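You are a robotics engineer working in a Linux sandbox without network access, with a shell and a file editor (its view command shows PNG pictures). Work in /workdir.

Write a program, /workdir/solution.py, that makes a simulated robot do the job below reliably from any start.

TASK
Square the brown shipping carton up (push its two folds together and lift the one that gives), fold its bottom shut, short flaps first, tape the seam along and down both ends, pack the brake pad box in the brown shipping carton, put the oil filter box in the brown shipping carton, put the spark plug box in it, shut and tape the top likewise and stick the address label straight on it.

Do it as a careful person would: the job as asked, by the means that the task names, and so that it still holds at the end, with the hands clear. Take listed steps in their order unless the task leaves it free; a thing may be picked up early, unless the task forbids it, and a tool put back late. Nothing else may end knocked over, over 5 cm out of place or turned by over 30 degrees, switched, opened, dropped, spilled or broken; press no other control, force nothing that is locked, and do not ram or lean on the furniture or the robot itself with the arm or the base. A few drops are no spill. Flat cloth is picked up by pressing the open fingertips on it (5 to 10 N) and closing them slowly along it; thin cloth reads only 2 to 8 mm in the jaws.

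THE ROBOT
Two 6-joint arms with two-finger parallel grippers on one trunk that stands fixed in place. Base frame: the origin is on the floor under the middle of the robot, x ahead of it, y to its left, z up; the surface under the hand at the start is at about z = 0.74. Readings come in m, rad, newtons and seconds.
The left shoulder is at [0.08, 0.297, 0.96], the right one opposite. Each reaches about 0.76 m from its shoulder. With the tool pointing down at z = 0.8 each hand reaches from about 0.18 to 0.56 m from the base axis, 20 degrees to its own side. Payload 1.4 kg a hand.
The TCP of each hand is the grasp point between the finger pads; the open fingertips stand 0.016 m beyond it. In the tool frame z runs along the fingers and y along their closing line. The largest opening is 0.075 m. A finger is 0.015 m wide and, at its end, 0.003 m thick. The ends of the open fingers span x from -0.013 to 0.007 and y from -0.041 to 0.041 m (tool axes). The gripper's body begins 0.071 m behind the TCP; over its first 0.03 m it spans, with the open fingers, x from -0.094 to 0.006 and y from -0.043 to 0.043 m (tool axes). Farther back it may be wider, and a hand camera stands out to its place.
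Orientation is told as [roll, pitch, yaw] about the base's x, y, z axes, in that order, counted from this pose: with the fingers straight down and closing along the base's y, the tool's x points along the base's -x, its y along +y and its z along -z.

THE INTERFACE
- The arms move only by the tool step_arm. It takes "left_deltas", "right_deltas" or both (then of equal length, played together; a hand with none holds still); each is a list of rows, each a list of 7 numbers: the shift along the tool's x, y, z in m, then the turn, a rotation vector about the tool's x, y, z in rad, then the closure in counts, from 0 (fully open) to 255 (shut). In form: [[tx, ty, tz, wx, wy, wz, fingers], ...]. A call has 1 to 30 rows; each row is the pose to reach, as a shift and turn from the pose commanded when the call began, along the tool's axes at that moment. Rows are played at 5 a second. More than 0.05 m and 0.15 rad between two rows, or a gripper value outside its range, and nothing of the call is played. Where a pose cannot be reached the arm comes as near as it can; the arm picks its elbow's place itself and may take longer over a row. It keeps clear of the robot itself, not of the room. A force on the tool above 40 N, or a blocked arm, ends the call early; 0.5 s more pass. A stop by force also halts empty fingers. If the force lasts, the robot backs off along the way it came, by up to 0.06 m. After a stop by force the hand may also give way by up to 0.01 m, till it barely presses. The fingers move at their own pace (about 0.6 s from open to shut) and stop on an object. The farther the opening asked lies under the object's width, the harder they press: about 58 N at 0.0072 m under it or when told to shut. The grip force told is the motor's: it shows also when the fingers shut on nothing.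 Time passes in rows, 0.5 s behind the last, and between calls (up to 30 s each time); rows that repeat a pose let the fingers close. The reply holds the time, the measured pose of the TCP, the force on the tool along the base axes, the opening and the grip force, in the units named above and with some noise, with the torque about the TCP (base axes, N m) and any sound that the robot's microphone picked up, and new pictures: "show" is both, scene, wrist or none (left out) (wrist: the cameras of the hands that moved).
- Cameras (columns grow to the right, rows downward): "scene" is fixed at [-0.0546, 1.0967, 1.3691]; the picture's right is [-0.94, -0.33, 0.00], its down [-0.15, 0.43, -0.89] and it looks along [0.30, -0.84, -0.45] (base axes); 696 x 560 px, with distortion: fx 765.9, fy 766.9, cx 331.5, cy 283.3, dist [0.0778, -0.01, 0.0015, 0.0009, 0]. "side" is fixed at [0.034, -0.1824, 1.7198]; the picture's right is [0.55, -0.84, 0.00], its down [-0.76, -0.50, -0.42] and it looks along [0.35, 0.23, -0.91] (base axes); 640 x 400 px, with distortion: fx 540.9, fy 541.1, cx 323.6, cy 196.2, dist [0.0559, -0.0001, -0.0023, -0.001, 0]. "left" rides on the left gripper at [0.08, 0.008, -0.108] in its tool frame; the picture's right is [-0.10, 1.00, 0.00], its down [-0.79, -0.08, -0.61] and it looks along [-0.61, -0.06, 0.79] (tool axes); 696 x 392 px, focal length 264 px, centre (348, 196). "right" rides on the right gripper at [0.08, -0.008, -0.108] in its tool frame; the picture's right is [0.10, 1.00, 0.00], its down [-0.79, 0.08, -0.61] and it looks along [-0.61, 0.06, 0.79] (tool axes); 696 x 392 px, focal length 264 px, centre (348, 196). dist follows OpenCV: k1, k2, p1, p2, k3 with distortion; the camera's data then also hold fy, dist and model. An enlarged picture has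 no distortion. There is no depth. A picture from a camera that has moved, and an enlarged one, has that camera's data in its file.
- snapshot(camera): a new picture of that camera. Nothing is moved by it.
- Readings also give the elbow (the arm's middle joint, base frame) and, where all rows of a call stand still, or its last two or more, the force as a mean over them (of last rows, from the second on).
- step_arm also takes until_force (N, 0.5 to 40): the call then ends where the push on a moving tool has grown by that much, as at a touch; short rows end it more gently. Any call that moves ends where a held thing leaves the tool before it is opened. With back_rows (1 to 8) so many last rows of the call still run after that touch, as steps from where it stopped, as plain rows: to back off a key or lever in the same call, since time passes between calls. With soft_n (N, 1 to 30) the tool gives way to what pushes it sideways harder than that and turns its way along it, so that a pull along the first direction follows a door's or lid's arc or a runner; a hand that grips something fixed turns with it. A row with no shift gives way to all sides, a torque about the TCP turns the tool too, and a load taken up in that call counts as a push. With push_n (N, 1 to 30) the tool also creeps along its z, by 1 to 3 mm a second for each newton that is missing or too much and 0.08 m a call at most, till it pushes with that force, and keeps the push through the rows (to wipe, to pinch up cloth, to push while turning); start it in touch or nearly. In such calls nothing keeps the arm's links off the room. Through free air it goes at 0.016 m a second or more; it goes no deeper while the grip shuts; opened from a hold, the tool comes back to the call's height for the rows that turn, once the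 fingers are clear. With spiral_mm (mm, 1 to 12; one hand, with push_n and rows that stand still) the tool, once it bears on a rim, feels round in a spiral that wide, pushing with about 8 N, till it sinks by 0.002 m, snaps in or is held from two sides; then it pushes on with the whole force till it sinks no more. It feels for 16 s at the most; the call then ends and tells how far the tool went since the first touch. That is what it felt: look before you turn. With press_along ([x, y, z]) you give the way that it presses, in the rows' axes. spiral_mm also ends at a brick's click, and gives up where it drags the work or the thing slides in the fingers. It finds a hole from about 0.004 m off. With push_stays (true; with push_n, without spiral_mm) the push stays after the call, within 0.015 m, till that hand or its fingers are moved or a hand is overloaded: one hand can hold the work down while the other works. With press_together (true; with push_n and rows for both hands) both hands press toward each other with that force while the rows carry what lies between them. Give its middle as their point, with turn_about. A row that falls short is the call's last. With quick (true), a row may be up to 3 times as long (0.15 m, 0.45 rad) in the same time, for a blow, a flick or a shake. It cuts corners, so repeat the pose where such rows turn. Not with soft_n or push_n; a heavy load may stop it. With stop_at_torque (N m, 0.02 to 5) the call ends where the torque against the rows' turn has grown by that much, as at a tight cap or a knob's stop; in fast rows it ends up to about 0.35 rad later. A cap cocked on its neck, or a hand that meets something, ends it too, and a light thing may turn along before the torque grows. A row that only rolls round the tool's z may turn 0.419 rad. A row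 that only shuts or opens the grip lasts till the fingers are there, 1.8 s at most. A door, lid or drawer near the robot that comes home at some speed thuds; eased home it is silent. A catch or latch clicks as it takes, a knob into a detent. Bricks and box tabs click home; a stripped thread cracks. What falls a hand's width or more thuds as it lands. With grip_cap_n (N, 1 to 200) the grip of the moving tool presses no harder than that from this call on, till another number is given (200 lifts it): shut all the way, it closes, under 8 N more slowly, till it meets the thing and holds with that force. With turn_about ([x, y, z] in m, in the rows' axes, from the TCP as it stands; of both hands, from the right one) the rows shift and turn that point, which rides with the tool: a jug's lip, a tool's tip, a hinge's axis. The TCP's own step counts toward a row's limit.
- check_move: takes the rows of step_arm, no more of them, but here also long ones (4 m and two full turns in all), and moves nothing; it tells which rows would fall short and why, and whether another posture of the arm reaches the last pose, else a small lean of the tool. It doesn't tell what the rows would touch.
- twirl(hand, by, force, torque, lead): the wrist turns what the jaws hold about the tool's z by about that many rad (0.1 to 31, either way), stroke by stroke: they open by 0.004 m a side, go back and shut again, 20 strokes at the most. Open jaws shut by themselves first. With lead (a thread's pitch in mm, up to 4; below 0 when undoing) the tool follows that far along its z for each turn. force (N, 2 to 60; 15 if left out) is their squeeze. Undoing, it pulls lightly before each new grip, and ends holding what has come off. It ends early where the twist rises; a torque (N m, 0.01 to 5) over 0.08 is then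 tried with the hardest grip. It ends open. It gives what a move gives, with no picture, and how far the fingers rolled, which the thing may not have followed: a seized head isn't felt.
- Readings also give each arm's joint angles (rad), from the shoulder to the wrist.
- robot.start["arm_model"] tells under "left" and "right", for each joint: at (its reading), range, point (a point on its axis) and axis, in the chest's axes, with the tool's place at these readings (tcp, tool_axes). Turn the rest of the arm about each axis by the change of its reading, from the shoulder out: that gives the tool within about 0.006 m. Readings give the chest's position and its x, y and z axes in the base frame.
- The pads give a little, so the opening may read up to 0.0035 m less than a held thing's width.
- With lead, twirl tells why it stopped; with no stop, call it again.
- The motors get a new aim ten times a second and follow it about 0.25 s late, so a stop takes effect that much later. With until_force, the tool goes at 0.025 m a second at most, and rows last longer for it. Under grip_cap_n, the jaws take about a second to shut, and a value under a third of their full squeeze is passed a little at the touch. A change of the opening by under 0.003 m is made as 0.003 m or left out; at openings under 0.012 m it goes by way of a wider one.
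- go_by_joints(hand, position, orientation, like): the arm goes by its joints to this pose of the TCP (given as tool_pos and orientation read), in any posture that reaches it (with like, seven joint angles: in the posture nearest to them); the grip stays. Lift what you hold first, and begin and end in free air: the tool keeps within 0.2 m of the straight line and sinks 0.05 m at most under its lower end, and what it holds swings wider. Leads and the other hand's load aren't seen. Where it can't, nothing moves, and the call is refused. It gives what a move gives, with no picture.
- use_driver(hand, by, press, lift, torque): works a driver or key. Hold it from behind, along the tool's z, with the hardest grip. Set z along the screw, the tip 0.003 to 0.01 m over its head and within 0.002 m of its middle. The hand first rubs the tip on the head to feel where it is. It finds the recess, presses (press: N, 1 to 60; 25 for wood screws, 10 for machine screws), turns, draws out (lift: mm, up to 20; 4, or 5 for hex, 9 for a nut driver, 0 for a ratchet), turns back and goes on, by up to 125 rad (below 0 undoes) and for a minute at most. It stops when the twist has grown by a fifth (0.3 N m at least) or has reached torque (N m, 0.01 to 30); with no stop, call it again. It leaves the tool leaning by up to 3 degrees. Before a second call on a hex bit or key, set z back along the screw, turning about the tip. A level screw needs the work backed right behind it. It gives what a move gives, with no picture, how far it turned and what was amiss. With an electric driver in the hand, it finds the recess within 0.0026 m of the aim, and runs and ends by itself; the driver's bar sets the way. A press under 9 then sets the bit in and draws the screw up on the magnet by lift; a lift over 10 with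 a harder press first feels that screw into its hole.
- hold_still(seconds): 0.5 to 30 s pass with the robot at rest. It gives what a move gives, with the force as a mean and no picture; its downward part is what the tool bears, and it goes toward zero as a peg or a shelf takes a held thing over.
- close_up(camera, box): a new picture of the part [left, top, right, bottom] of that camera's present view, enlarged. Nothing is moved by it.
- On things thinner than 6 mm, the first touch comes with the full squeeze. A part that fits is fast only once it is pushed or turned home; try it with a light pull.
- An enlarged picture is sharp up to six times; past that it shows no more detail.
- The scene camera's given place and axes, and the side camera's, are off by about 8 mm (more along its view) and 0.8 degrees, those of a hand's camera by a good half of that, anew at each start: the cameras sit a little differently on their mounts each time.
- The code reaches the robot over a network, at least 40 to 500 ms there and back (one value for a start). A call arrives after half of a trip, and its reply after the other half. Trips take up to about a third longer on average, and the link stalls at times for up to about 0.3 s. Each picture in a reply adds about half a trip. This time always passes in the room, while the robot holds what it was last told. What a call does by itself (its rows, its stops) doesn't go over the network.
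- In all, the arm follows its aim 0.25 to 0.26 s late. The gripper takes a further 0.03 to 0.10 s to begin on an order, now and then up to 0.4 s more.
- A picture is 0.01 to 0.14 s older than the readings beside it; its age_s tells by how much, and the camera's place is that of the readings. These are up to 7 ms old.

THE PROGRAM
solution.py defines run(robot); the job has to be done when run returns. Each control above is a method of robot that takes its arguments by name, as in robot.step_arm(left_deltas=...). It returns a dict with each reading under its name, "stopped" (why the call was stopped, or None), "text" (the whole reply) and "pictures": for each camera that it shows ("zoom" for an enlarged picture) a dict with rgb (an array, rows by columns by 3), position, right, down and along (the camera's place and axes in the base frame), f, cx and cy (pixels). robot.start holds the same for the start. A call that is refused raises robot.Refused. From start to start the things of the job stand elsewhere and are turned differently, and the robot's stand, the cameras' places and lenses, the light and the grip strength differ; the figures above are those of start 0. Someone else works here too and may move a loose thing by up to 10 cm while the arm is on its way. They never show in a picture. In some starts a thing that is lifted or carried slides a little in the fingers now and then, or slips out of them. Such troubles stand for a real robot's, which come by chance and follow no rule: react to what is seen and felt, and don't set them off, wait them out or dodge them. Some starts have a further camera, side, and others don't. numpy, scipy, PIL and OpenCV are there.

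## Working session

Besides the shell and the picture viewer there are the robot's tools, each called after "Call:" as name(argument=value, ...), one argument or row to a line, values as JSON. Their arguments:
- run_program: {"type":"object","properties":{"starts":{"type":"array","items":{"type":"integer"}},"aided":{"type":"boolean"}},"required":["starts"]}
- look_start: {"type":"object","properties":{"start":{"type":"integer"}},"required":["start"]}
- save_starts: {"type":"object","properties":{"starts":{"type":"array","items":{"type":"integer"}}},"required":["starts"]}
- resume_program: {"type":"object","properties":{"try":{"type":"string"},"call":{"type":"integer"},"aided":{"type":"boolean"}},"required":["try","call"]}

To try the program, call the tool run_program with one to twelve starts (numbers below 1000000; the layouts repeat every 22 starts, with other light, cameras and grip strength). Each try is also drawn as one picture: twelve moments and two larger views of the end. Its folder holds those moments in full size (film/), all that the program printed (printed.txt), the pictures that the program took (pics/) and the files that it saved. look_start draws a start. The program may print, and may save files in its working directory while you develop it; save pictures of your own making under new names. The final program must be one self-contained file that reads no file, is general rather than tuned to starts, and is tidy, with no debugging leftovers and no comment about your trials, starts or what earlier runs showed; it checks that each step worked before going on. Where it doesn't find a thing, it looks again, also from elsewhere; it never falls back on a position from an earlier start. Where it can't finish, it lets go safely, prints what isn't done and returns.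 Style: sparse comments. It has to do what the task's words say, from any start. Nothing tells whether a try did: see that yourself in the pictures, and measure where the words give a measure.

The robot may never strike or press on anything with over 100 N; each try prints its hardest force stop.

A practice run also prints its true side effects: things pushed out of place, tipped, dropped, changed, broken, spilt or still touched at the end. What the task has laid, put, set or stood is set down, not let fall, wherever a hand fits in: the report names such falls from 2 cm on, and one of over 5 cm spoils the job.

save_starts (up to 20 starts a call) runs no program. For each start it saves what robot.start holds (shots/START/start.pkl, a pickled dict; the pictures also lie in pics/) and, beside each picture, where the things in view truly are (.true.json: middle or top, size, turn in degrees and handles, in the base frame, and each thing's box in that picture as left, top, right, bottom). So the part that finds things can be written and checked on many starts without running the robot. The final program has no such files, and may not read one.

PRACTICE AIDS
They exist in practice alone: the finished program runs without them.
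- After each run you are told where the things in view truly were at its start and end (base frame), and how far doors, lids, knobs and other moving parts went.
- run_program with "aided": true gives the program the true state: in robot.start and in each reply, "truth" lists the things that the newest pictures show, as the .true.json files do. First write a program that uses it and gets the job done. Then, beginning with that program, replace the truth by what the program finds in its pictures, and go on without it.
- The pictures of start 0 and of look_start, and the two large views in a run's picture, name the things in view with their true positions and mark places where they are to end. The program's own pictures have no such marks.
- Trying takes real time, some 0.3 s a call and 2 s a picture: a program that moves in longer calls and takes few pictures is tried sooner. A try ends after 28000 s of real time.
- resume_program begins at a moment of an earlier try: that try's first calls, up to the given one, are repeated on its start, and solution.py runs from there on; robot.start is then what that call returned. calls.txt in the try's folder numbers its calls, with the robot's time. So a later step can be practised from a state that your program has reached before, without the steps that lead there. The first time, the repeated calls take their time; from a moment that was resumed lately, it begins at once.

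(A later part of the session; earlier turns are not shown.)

Call:
run_program(
  starts=[17,64,67,69],
  aided=true,
)

```text
start 17: the program ran to its end; ended at 434 s after 335 calls; force stops 0; side effects: none; picture: runs/064_start17/film.png
truly, at the start (base frame, m): brown shipping carton middle [0.447, -0.067, 0.742], turned -75.0 degrees; brake pad box middle [0.673, -0.065, 0.754], turned 59.0 degrees; brown shipping carton inside top [0.403, -0.078, 0.818], turned -75.0 degrees; oil filter box middle [0.52, 0.235, 0.761], turned 115.0 degrees; spark plug box middle [0.642, 0.069, 0.752], turned 36.0 degrees; address label middle [0.58, -0.372, 0.815], turned -78.0 degrees; brown shipping carton front bottom flap middle [0.361, -0.089, 0.742], turned to 0.0 degrees (shut 90.0, open 0.0); brown shipping carton left bottom flap middle [0.357, -0.059, 0.748], turned to 0.0 degrees (shut 90.0, open 0.0); brown shipping carton back bottom flap middle [0.398, -0.235, 0.751], turned to 0.0 degrees (shut 90.0, open 0.0); brown shipping carton left wall middle [0.439, -0.038, 0.748], turned to 2.0 degrees (shut 90.0, open 0.0); brown shipping carton right bottom flap middle [0.409, -0.263, 0.744], turned to -0.0 degrees (shut 90.0, open 0.0); brown shipping carton back wall middle [0.484, -0.212, 0.751], turned to 178.0 degrees (shut 90.0, open 0.0); brown shipping carton right wall middle [0.492, -0.242, 0.744], turned to 2.0 degrees (shut 90.0, open 0.0); brown shipping carton left top flap middle [0.521, -0.017, 0.748], turned to 0.0 degrees (shut 90.0, open 0.0); brown shipping carton front top flap middle [0.532, -0.045, 0.742], turned to 0.0 degrees (shut 90.0, open 0.0); brown shipping carton back top flap middle [0.57, -0.19, 0.751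], turned to 0.0 degrees (shut 90.0, open 0.0)
truly, at the end (base frame, m): brown shipping carton middle [0.421, -0.047, 0.742], turned -92.0 degrees; brake pad box middle [0.417, 0.258, 0.754], turned 30.0 degrees; oil filter box middle [0.374, 0.367, 0.761], turned 0.0 degrees; spark plug box middle [0.469, 0.424, 0.752], turned -60.0 degrees; address label middle [0.58, -0.372, 0.815], turned -78.0 degrees; brown shipping carton back wall middle [0.421, -0.057, 0.895], turned to 93.9 degrees (shut 90.0, open 0.0); brown shipping carton right wall middle [0.418, -0.159, 0.818], turned to 86.1 degrees (shut 90.0, open 0.0); brown shipping carton back bottom flap middle [0.332, -0.054, 0.895], turned to 0.2 degrees (shut 90.0, open 0.0); brown shipping carton back top flap middle [0.51, -0.059, 0.895], turned to 0.3 degrees (shut 90.0, open 0.0); brown shipping carton right bottom flap middle [0.333, -0.156, 0.818], turned to 0.0 degrees (shut 90.0, open 0.0); brown shipping carton right top flap middle [0.503, -0.161, 0.818], turned to 0.0 degrees (shut 90.0, open 0.0); brown shipping carton left wall middle [0.424, 0.055, 0.819], turned to 86.1 degrees (shut 90.0, open 0.0); brown shipping carton front bottom flap middle [0.332, -0.044, 0.742], turned to 0.4 degrees (shut 90.0, open 0.0); brown shipping carton left bottom flap middle [0.339, 0.057, 0.819], turned to -0.1 degrees (shut 90.0, open 0.0); brown shipping carton front top flap middle [0.51, -0.049, 0.742], turned to 0.3 degrees (shut 90.0, open 0.0); brown shipping carton left top flap middle [0.509, 0.053, 0.819], turned to -0.0 degrees (shut 90.0, open 0.0)
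truly, parts that move: brown shipping carton front bottom flap turns from 90 (shut) to 0 (open) degrees: 0 at the start, 0 to 1.2 on the way, 0.4 at the end; brown shipping carton left bottom flap turns from 90 (shut) to 0 (open) degrees: 0 at the start, -0.1 to 0 on the way, -0.1 at the end; brown shipping carton back bottom flap turns from 90 (shut) to 0 (open) degrees: 0 at the start, 0 to 0.2 on the way, 0.2 at the end; brown shipping carton left wall turns from 90 (shut) to 0 (open) degrees: 2 at the start, 2 to 135 on the way, 86.1 at the end; brown shipping carton right bottom flap turns from 90 (shut) to 0 (open) degrees: -0 at the start, -0.2 to -0 on the way, 0 at the end; brown shipping carton back wall turns from 90 (shut) to 0 (open) degrees: 178 at the start, 45 to 178 on the way, 93.9 at the end; brown shipping carton right wall turns from 90 (shut) to 0 (open) degrees: 2 at the start, 2 to 135 on the way, 86.1 at the end; brown shipping carton left top flap turns from 90 (shut) to 0 (open) degrees: 0 at the start, 0 to 0 on the way, -0 at the end
[('08_square', 335)] MARK 08_square 335 t 433.8

start 64: the program ran to its end; ended at 348 s after 256 calls; force stops 0; side effects: none; picture: runs/064_start64/film.png
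truly, at the start (base frame, m): brown shipping carton middle [0.48, -0.097, 0.742], turned -83.0 degrees; brake pad box middle [0.482, 0.136, 0.754], turned 116.0 degrees; brown shipping carton inside top [0.435, -0.103, 0.818], turned -83.0 degrees; oil filter box middle [0.631, 0.068, 0.761], turned 145.0 degrees; spark plug box middle [0.365, 0.106, 0.752], turned 106.0 degrees; address label middle [0.56, -0.412, 0.815], turned -81.0 degrees; brown shipping carton back bottom flap middle [0.409, -0.257, 0.751], turned to 0.0 degrees (shut 90.0, open 0.0); brown shipping carton right bottom flap middle [0.416, -0.286, 0.744], turned to -0.0 degrees (shut 90.0, open 0.0); brown shipping carton front bottom flap middle [0.391, -0.108, 0.742], turned to 0.0 degrees (shut 90.0, open 0.0); brown shipping carton left bottom flap middle [0.392, -0.078, 0.748], turned to 0.0 degrees (shut 90.0, open 0.0); brown shipping carton back wall middle [0.497, -0.246, 0.751], turned to 178.0 degrees (shut 90.0, open 0.0); brown shipping carton right wall middle [0.501, -0.276, 0.744], turned to 2.0 degrees (shut 90.0, open 0.0); brown shipping carton left wall middle [0.476, -0.068, 0.748], turned to 2.0 degrees (shut 90.0, open 0.0); brown shipping carton back top flap middle [0.585, -0.236, 0.751], turned to 0.0 degrees (shut 90.0, open 0.0); brown shipping carton left top flap middle [0.56, -0.058, 0.748], turned to 0.0 degrees (shut 90.0, open 0.0); brown shipping carton front top flap middle [0.568, -0.087, 0.742], turned to 0.0 degrees (shut 90.0, open 0.0)
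truly, at the end (base frame, m): brown shipping carton middle [0.4, -0.03, 0.742], turned -87.0 degrees; brake pad box middle [0.376, 0.37, 0.754], turned 90.0 degrees; oil filter box middle [0.503, 0.381, 0.761], turned -91.0 degrees; spark plug box middle [0.557, 0.248, 0.752], turned -90.0 degrees; address label middle [0.56, -0.412, 0.815], turned -81.0 degrees; brown shipping carton back wall middle [0.401, -0.039, 0.895], turned to 93.6 degrees (shut 90.0, open 0.0); brown shipping carton right wall middle [0.405, -0.141, 0.818], turned to 86.4 degrees (shut 90.0, open 0.0); brown shipping carton back bottom flap middle [0.312, -0.043, 0.895], turned to 0.1 degrees (shut 90.0, open 0.0); brown shipping carton back top flap middle [0.489, -0.035, 0.895], turned to 0.2 degrees (shut 90.0, open 0.0); brown shipping carton right bottom flap middle [0.321, -0.145, 0.818], turned to -0.0 degrees (shut 90.0, open 0.0); brown shipping carton right top flap middle [0.49, -0.137, 0.818], turned to -0.1 degrees (shut 90.0, open 0.0); brown shipping carton left wall middle [0.395, 0.072, 0.819], turned to 86.4 degrees (shut 90.0, open 0.0); brown shipping carton front bottom flap middle [0.311, -0.034, 0.742], turned to 0.6 degrees (shut 90.0, open 0.0); brown shipping carton front top flap middle [0.489, -0.026, 0.742], turned to 1.1 degrees (shut 90.0, open 0.0); brown shipping carton left bottom flap middle [0.311, 0.068, 0.819], turned to 0.0 degrees (shut 90.0, open 0.0); brown shipping carton left top flap middle [0.48, 0.076, 0.819], turned to 0.1 degrees (shut 90.0, open 0.0)
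truly, parts that move: brown shipping carton back bottom flap turns from 90 (shut) to 0 (open) degrees: 0 at the start, 0 to 0.1 on the way, 0.1 at the end; brown shipping carton right bottom flap turns from 90 (shut) to 0 (open) degrees: -0 at the start, -0 to -0 on the way, -0 at the end; brown shipping carton front bottom flap turns from 90 (shut) to 0 (open) degrees: 0 at the start, 0 to 1 on the way, 0.6 at the end; brown shipping carton left bottom flap turns from 90 (shut) to 0 (open) degrees: 0 at the start, 0 to 0 on the way, 0 at the end; brown shipping carton back wall turns from 90 (shut) to 0 (open) degrees: 178 at the start, 45 to 178 on the way, 93.6 at the end; brown shipping carton right wall turns from 90 (shut) to 0 (open) degrees: 2 at the start, 2 to 135 on the way, 86.4 at the end; brown shipping carton left wall turns from 90 (shut) to 0 (open) degrees: 2 at the start, 2 to 135 on the way, 86.4 at the end; brown shipping carton back top flap turns from 90 (shut) to 0 (open) degrees: 0 at the start, 0 to 0.2 on the way, 0.2 at the end
[('06_square', 256)] MARK 06_square 256 t 347.2

start 67: the program ran to its end; ended at 248 s after 170 calls; force stops 0; side effects: none; picture: runs/064_start67/film.png
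truly, at the start (base frame, m): brown shipping carton middle [0.407, -0.108, 0.742], turned -88.0 degrees; brake pad box middle [0.44, 0.07, 0.754], turned -83.0 degrees; brown shipping carton inside top [0.362, -0.11, 0.818], turned -88.0 degrees; oil filter box middle [0.578, -0.116, 0.761], turned -14.0 degrees; spark plug box middle [0.307, 0.151, 0.752], turned -37.0 degrees; address label middle [0.513, -0.46, 0.815], turned -88.0 degrees; brown shipping carton back bottom flap middle [0.323, -0.261, 0.751], turned to 0.0 degrees (shut 90.0, open 0.0); brown shipping carton right bottom flap middle [0.328, -0.291, 0.744], turned to -0.0 degrees (shut 90.0, open 0.0); brown shipping carton back wall middle [0.412, -0.258, 0.751], turned to 178.0 degrees (shut 90.0, open 0.0); brown shipping carton right wall middle [0.413, -0.289, 0.744], turned to 2.0 degrees (shut 90.0, open 0.0); brown shipping carton left bottom flap middle [0.321, -0.081, 0.748], turned to 0.0 degrees (shut 90.0, open 0.0); brown shipping carton front bottom flap middle [0.318, -0.111, 0.742], turned to 0.0 degrees (shut 90.0, open 0.0); brown shipping carton left wall middle [0.406, -0.078, 0.748], turned to 2.0 degrees (shut 90.0, open 0.0); brown shipping carton back top flap middle [0.501, -0.255, 0.751], turned to 0.0 degrees (shut 90.0, open 0.0); brown shipping carton right top flap middle [0.498, -0.286, 0.744], turned to -0.0 degrees (shut 90.0, open 0.0); brown shipping carton left top flap middle [0.491, -0.076, 0.748], turned to 0.0 degrees (shut 90.0, open 0.0)
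truly, at the end (base frame, m): brown shipping carton middle [0.4, -0.01, 0.742], turned -90.0 degrees; brake pad box middle [0.374, 0.348, 0.754], turned -90.0 degrees; oil filter box middle [0.501, 0.378, 0.761], turned 90.0 degrees; spark plug box middle [0.56, 0.256, 0.752], turned 90.0 degrees; address label middle [0.513, -0.46, 0.815], turned -88.0 degrees; brown shipping carton right wall middle [0.401, -0.123, 0.818], turned to 85.2 degrees (shut 90.0, open 0.0); brown shipping carton back wall middle [0.401, -0.023, 0.895], turned to 94.8 degrees (shut 90.0, open 0.0); brown shipping carton right bottom flap middle [0.316, -0.124, 0.818], turned to 0.0 degrees (shut 90.0, open 0.0); brown shipping carton right top flap middle [0.486, -0.123, 0.818], turned to 0.0 degrees (shut 90.0, open 0.0); brown shipping carton back bottom flap middle [0.312, -0.023, 0.895], turned to 0.0 degrees (shut 90.0, open 0.0); brown shipping carton back top flap middle [0.489, -0.022, 0.895], turned to -0.0 degrees (shut 90.0, open 0.0); brown shipping carton left wall middle [0.4, 0.09, 0.819], turned to 85.2 degrees (shut 90.0, open 0.0); brown shipping carton left bottom flap middle [0.315, 0.09, 0.819], turned to 0.0 degrees (shut 90.0, open 0.0); brown shipping carton left top flap middle [0.485, 0.091, 0.819], turned to 0.0 degrees (shut 90.0, open 0.0); brown shipping carton front bottom flap middle [0.312, -0.011, 0.742], turned to 0.0 degrees (shut 90.0, open 0.0); brown shipping carton front top flap middle [0.489, -0.01, 0.742], turned to 0.0 degrees (shut 90.0, open 0.0)
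truly, parts that move: brown shipping carton back bottom flap turns from 90 (shut) to 0 (open) degrees: 0 at the start, 0 to 0 on the way, 0 at the end; brown shipping carton right bottom flap turns from 90 (shut) to 0 (open) degrees: -0 at the start, -0 to -0 on the way, 0 at the end; brown shipping carton back wall turns from 90 (shut) to 0 (open) degrees: 178 at the start, 45 to 178 on the way, 94.8 at the end; brown shipping carton right wall turns from 90 (shut) to 0 (open) degrees: 2 at the start, 2 to 135 on the way, 85.2 at the end; brown shipping carton left bottom flap turns from 90 (shut) to 0 (open) degrees: 0 at the start, 0 to 0 on the way, 0 at the end; brown shipping carton front bottom flap turns from 90 (shut) to 0 (open) degrees: 0 at the start, 0 to 0 on the way, 0 at the end; brown shipping carton left wall turns from 90 (shut) to 0 (open) degrees: 2 at the start, 2 to 135 on the way, 85.2 at the end; brown shipping carton back top flap turns from 90 (shut) to 0 (open) degrees: 0 at the start, 0 to 0 on the way, -0 at the end
[('02_square', 170)] MARK 02_square 170 t 246.7

start 69: the program ran to its end; ended at 337 s after 224 calls; force stops 1, the hardest at 40 N; side effects: none; picture: runs/064_start69/film.png
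truly, at the start (base frame, m): brown shipping carton middle [0.423, -0.062, 0.742], turned -97.0 degrees; brake pad box middle [0.496, 0.211, 0.754], turned 80.0 degrees; brown shipping carton inside top [0.379, -0.057, 0.818], turned -97.0 degrees; oil filter box middle [0.519, 0.075, 0.761], turned 72.0 degrees; spark plug box middle [0.404, 0.26, 0.752], turned -132.0 degrees; address label middle [0.475, -0.426, 0.815], turned -97.0 degrees; brown shipping carton back bottom flap middle [0.317, -0.2, 0.751], turned to 0.0 degrees (shut 90.0, open 0.0); brown shipping carton front bottom flap middle [0.335, -0.051, 0.742], turned to 0.0 degrees (shut 90.0, open 0.0); brown shipping carton back wall middle [0.405, -0.211, 0.751], turned to 178.0 degrees (shut 90.0, open 0.0); brown shipping carton left bottom flap middle [0.343, -0.022, 0.748], turned to 0.0 degrees (shut 90.0, open 0.0); brown shipping carton left wall middle [0.427, -0.032, 0.748], turned to 2.0 degrees (shut 90.0, open 0.0); brown shipping carton back top flap middle [0.493, -0.222, 0.751], turned to 0.0 degrees (shut 90.0, open 0.0); brown shipping carton front top flap middle [0.511, -0.073, 0.742], turned to 0.0 degrees (shut 90.0, open 0.0); brown shipping carton left top flap middle [0.511, -0.042, 0.748], turned to 0.0 degrees (shut 90.0, open 0.0); label feeder middle [0.501, -0.429, 0.777], turned -97.0 degrees
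truly, at the end (base frame, m): brown shipping carton middle [0.451, 0.015, 0.755], turned -80.0 degrees; brake pad box middle [0.38, 0.373, 0.754], turned 30.0 degrees; oil filter box middle [0.533, 0.379, 0.761], turned -179.0 degrees; spark plug box middle [0.541, 0.119, 0.752], turned 167.0 degrees; address label middle [0.475, -0.426, 0.815], turned -97.0 degrees; brown shipping carton back wall middle [0.455, -0.023, 0.903], turned to 98.2 degrees (shut 90.0, open 0.0); brown shipping carton back bottom flap middle [0.367, -0.038, 0.902], turned to -1.1 degrees (shut 90.0, open 0.0); brown shipping carton right wall middle [0.471, -0.109, 0.817], turned to 81.8 degrees (shut 90.0, open 0.0); brown shipping carton back top flap middle [0.542, -0.009, 0.905], turned to 0.1 degrees (shut 90.0, open 0.0); brown shipping carton right bottom flap middle [0.387, -0.123, 0.815], turned to -1.3 degrees (shut 90.0, open 0.0); brown shipping carton right top flap middle [0.554, -0.095, 0.818], turned to -0.1 degrees (shut 90.0, open 0.0); brown shipping carton left wall middle [0.435, 0.101, 0.842], turned to 81.8 degrees (shut 90.0, open 0.0); brown shipping carton front bottom flap middle [0.364, 0.001, 0.754], turned to 1.3 degrees (shut 90.0, open 0.0); brown shipping carton left bottom flap middle [0.352, 0.086, 0.84], turned to 0.7 degrees (shut 90.0, open 0.0); brown shipping carton left top flap middle [0.519, 0.115, 0.843], turned to -1.1 degrees (shut 90.0, open 0.0); brown shipping carton front top flap middle [0.539, 0.03, 0.757], turned to 1.5 degrees (shut 90.0, open 0.0)
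truly, parts that move: brown shipping carton back bottom flap turns from 90 (shut) to 0 (open) degrees: 0 at the start, -5.2 to 0.4 on the way, -1.1 at the end; brown shipping carton front bottom flap turns from 90 (shut) to 0 (open) degrees: 0 at the start, 0 to 9.2 on the way, 1.3 at the end; brown shipping carton back wall turns from 90 (shut) to 0 (open) degrees: 178 at the start, 45 to 178 on the way, 98.2 at the end; brown shipping carton left bottom flap turns from 90 (shut) to 0 (open) degrees: 0 at the start, -2 to 0.7 on the way, 0.7 at the end; brown shipping carton left wall turns from 90 (shut) to 0 (open) degrees: 2 at the start, 2 to 135 on the way, 81.8 at the end; brown shipping carton back top flap turns from 90 (shut) to 0 (open) degrees: 0 at the start, 0 to 0.1 on the way, 0.1 at the end; brown shipping carton front top flap turns from 90 (shut) to 0 (open) degrees: 0 at the start, 0 to 2.9 on the way, 1.5 at the end; brown shipping carton left top flap turns from 90 (shut) to 0 (open) degrees: 0 at the start, -1.1 to 0 on the way, -1.1 at the end
[('04_square', 224)] MARK 04_square 224 t 335.7
```

```bash
cd /workdir; for d in runs/064_*; do echo $d; grep "f=8 \|raised\|upright\|bent\|free\|STOP\|trying\|thud\|MARK.*s\|BAD\|moved" $d/out.txt | sed 's/le=\[[^]]*\] //; s/turn=.*FR/FR/' | cut -c1-150; done
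```

```text
runs/064_start17
MARK 01_slide 118 t 156.3
#133 open f=8 aim=2 angle=2.3 reach=-0.005 left=-0.001 re=[-5  4  0]: th=2  c=[427 -92 746] yaw=1 FR=[ 4 -9 -2]
#146 raised re=[ -6  -2 -16]: th=97  c=[424  -8 820] yaw=-0 FR=[1 0 3]
BAD 12 #151 carton 0.05 -2 -93 2 -62 0 0 0 0 0 0 0 0 0 8s
MARK 03_slide 211 t 266.5
#224 open f=8 aim=6 angle=7.3 reach=-0.006 left=-0.001 re=[-5  7  2]: th=9  c=[422 -87 755] yaw=-7 FR=[ 2 -9 -2]
#231 raised re=[-29 -25 -41]: th=79  c=[419 -30 839] yaw=-8 FR=[-5 -5  0]
BAD 21 #236 carton 0.22 -16 -97 -3 -41 0 -1 0 0 0 0 0 0 0 8s
MARK 05_slide 256 t 325.4
#268 open f=8 aim=6 angle=6.6 reach=-0.005 left=-0.001 re=[-2  5  0]: th=7  c=[425 -82 753] yaw=1 FR=[  4 -10  -2]
#277 raised re=[-12 -11 -31]: th=93  c=[422  -6 820] yaw=-1 FR=[ 0 -2  1]
BAD 26 #282 carton 0.33 -1 -98 -3 -51 0 -1 0 0 0 -1 0 0 0 9s
MARK 07_slide 304 t 392.5
#317 open f=8 aim=7 angle=7.6 reach=-0.005 left=-0.001 re=[-2  5  2]: th=8  c=[418 -87 754] yaw=-2 FR=[ 3 -9 -1]
#325 raised re=[1 8 2]: th=100  c=[422  -2 819] yaw=-3 FR=[-3 -1 11]
#326 upright re=[0 8 2]: th=99  c=[422  -2 818] yaw=-3 FR=[-3 -1 10]
#329 bent re=[ -3 -17  13]: th=135  c=[427  25 796] yaw=-2 FR=[-4 -7 15]
#331 free re=[ 7 -1  6]: th=88  c=[421 -49 819] yaw=-2 FR=[-1  1 -2]
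MARK 08_square 335 t 433.8
runs/064_start64
MARK 01_slide 126 t 175.3
#142 open f=8 aim=2 angle=2.1 reach=-0.005 left=-0.000 re=[-5  5  0]: th=2  c=[412 -92 747] yaw=-1 FR=[ 3 -9 -1]
#155 raised re=[-12 -10 -32]: th=93  c=[409 -14 820] yaw=-3 FR=[ 0 -2  3]
BAD 12 #160 carton 0.08 -5 -94 3 -61 0 0 0 0 0 0 0 0 0 11s
MARK 03_slide 203 t 280.4
#218 open f=8 aim=2 angle=1.9 reach=-0.010 left=-0.001 re=[-6 10 -1]: th=6  c=[400 -74 752] yaw=3 FR=[ 5 -8 -2]
MARK 05_slide 227 t 309.2
#239 open f=8 aim=21 angle=21.6 reach=-0.004 left=-0.001 re=[-4  4  1]: th=20  c=[400 -64 770] yaw=2 FR=[ 3 -6  2]
#246 raised re=[-2  7  3]: th=99  c=[397  17 819] yaw=2 FR=[-4 -2 10]
#247 upright re=[-2  7  3]: th=99  c=[397  17 818] yaw=2 FR=[-4 -3 10]
#250 bent re=[ -2 -19  13]: th=135  c=[400  42 796] yaw=3 FR=[-4 -7 15]
#252 free re=[ 7 -2  6]: th=88  c=[400 -32 818] yaw=3 FR=[ 0  0 -2]
MARK 06_square 256 t 347.2
runs/064_start67
BAD 3 #57 oil filter box 0.26 -21 -95 -1 1s
the oil filter box has moved
MARK 01_slide 134 t 194.6
#149 open f=8 aim=2 angle=2.7 reach=-0.004 left=-0.001 re=[-2  4  2]: th=2  c=[398 -95 747] yaw=1 FR=[ 3 -9  1]
#160 raised re=[ 0 12  2]: th=102  c=[397  -6 820] yaw=0 FR=[-2 -1 12]
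#161 upright re=[ 1 11  2]: th=101  c=[396  -6 818] yaw=0 FR=[-2  0 11]
#164 bent re=[ -7 -27 -12]: th=135  c=[399  36 796] yaw=0 FR=[-4 -7  8]
#166 free re=[8 2 1]: th=85  c=[401 -16 818] yaw=0 FR=[ 0  1 -2]
MARK 02_square 170 t 246.7
runs/064_start69
MARK 01_slide 119 t 159.0
#133 open f=8 aim=2 angle=2.4 reach=-0.006 left=-0.001 re=[-2  6  1]: th=2  c=[442 -48 746] yaw=7 FR=[ 6 -7 -1]
  STOP 143 stopped in row 3 (left hand): the force on the tool passed its limit at 40 N (the readings
trying to square the carton: stopped in row 3 (left hand): the force on the tool passed its limit at 40 N (the readings are from after the stop); the 
BAD 12 #151 carton 0.40 27 -27 10 -5 0 0 0 0 0 0 0 0 0 7s
BAD 13 #156 carton 0.27 135 -282 3 -6 0 0 0 0 0 0 0 0 0 10s
  msg 157 heard: thud
BAD 15 #167 carton 0.36 -1 2 0 -1 0 -1 0 1 0 -1 1 1 0 7s
BAD 17 #186 spark plug box -0.01 -63 199 2 1s
MARK 03_slide 186 t 270.5
BAD 18 #193 carton 0.44 1 1 0 -5 0 -1 0 1 0 -1 1 1 -1 7s
BAD 18 #193 spark plug box -0.01 -63 199 2 1s
#203 open f=8 aim=2 angle=2.7 reach=-0.013 left=-0.002 re=[-6 12  1]: th=7  c=[450 -39 758] yaw=7 FR=[ 6 -6 -2]
#214 raised re=[-7 10  5]: th=104  c=[438  47 835] yaw=7 FR=[-3 -2 12]
#215 upright re=[-7 11  5]: th=104 ft=3 c=[438  47 834] yaw=7 FR=[-4 -2 13]
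#218 bent re=[-11  -7  24]: th=135 ft=3 fb=9 rb=-7 c=[434  81 810] yaw=8 FR=[-6 -7 16]
#220 free re=[6 2 5]: th=86  c=[452   1 830] yaw=10 FR=[ 0  0 -2]
BAD 19 #224 spark plug box 0.20 -71 179 13 1s
MARK 04_square 224 t 335.7
```

```bash
cd /workdir && ls && ls dev src 2>/dev/null | head -150 && wc -l src/*.py dev/src/*.py 2>/dev/null
```

```text
dev
pics
runs
shots
solution.py
src
start0
tmp
dev:
b.sh
b0.sh
core0.py
core1.py
dv.py
e1.py
e10.py
e2.py
e3.py
e4.py
e5.py
e6.py
e7.py
e8.py
e9.py
ed.py
f1.py
f10.py
f2.py
f3.py
f4.py
f5.py
f6.py
f7.py
f8.py
f9.py
fake.py
final.py
g1.py
g2.py
g3.py
g4.py
g5.py
g6.py
g7.py
hooks.py
k0.py
k1.py
k2.py
k3.py
k4.py
k5.py
k6.py
k7.py
kin.py
lay.py
layouts.pkl
lg.py
lib.py
mont.py
o.sh
q1.py
q10.py
q11.py
q12.py
q2.py
q3.py
q4.py
q5.py
q6.py
q7.py
q8.py
q9.py
shape.py
sn.py
src_063
sum.sh
t1.py
t2.py
t3.py
t4.py
tmp
tp.py
v1.py
v2.py
v3.py
v4.py
v5.py
v6.py
v7.py
vl.py
w1.py
w10.py
w2.py
w3.py
w4.py
w5.py
w6.py
w7.py
w8.py
w9.py
x1.py
x10.py
x11.py
x12.py
x13.py
x2.py
x20.py
x21.py
x22.py
x3.py
x4.py
x5.py
x6.py
x7.py
x8.py
x9.py
y1.py
y2.py
y3.py
y4.py
y5.py
y6.py

src:
a_geom.py
b_arm.py
c_motion.py
d_things.py
e_vision.py
f_models.py
g_eyes.py
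h_move.py
i_fold.py
j_tape.py
k_pack.py
l_label.py
y_job.py
z_run.py
   128 src/a_geom.py
   219 src/b_arm.py
   296 src/c_motion.py
   104 src/d_things.py
   315 src/e_vision.py
    61 src/f_models.py
   235 src/g_eyes.py
   161 src/h_move.py
   198 src/i_fold.py
   200 src/j_tape.py
   128 src/k_pack.py
    98 src/l_label.py
   261 src/y_job.py
     4 src/z_run.py
  2408 total
```

```bash
cd /workdir && cat dev/final.py dev/b.sh dev/ed.py
```

```text
"""Builds the final program: src without dev lines."""
import glob, re, sys
text = ''.join(open(f).read() for f in sorted(glob.glob('/workdir/src/[a-z]_*.py')))
lines = [l for l in text.split('\n') if not l.endswith('# dev') and not re.match(r'\s*self\.(check|mark|gun_report)\(', l)]
text = '\n'.join(lines)
for a, b in (('self.turn_spot, m1', 'self.turn_spot, _'), ('self.tape_spot, m3', 'self.tape_spot, _'), ('self.gun_station, m4', 'self.gun_station, _'),
             ('H, merit = self.body.best', 'H, _ = self.body.best'), ('A, merit = self.best_anchor', 'A, _ = self.best_anchor'),
             ('pitch, merit = body.best', 'pitch, _ = body.best'), ('R, merit = body.best', 'R, _ = body.best'), ('_, sides, turn =', '_, _, turn =')):
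    assert a in text, a
    text = text.replace(a, b)
open(sys.argv[1] if sys.argv[1:] else '/workdir/solution.py', 'w').write(text)
#!/bin/sh
# usage: dev/b.sh experiment.py [state.pkl]
cd /workdir
cat src/[a-y]_*.py dev/hooks.py > solution.py
if [ -n "$2" ]; then python3 -c "import sys,zlib,base64;print('STATE=%r'%base64.b64encode(zlib.compress(open('$2','rb').read())).decode())" >> solution.py; fi
cat $1 >> solution.py
python3 -c "import solution"
def edit(p,*pairs):
    import glob
    p=glob.glob('/workdir/src/'+p+'_*.py')[0] if len(p)==1 else '/workdir/'+p
    s=open(p).read()
    for a,b in pairs:
        if '…' in a:
            x,y=a.split('…'); i=s.index(x); j=s.index(y,i+len(x))+len(y) if y else len(s); s=s[:i]+b+s[j:]
        else:
            assert a in s,(p,a); s=s.replace(a,b)
    open(p,'w').write(s)
```

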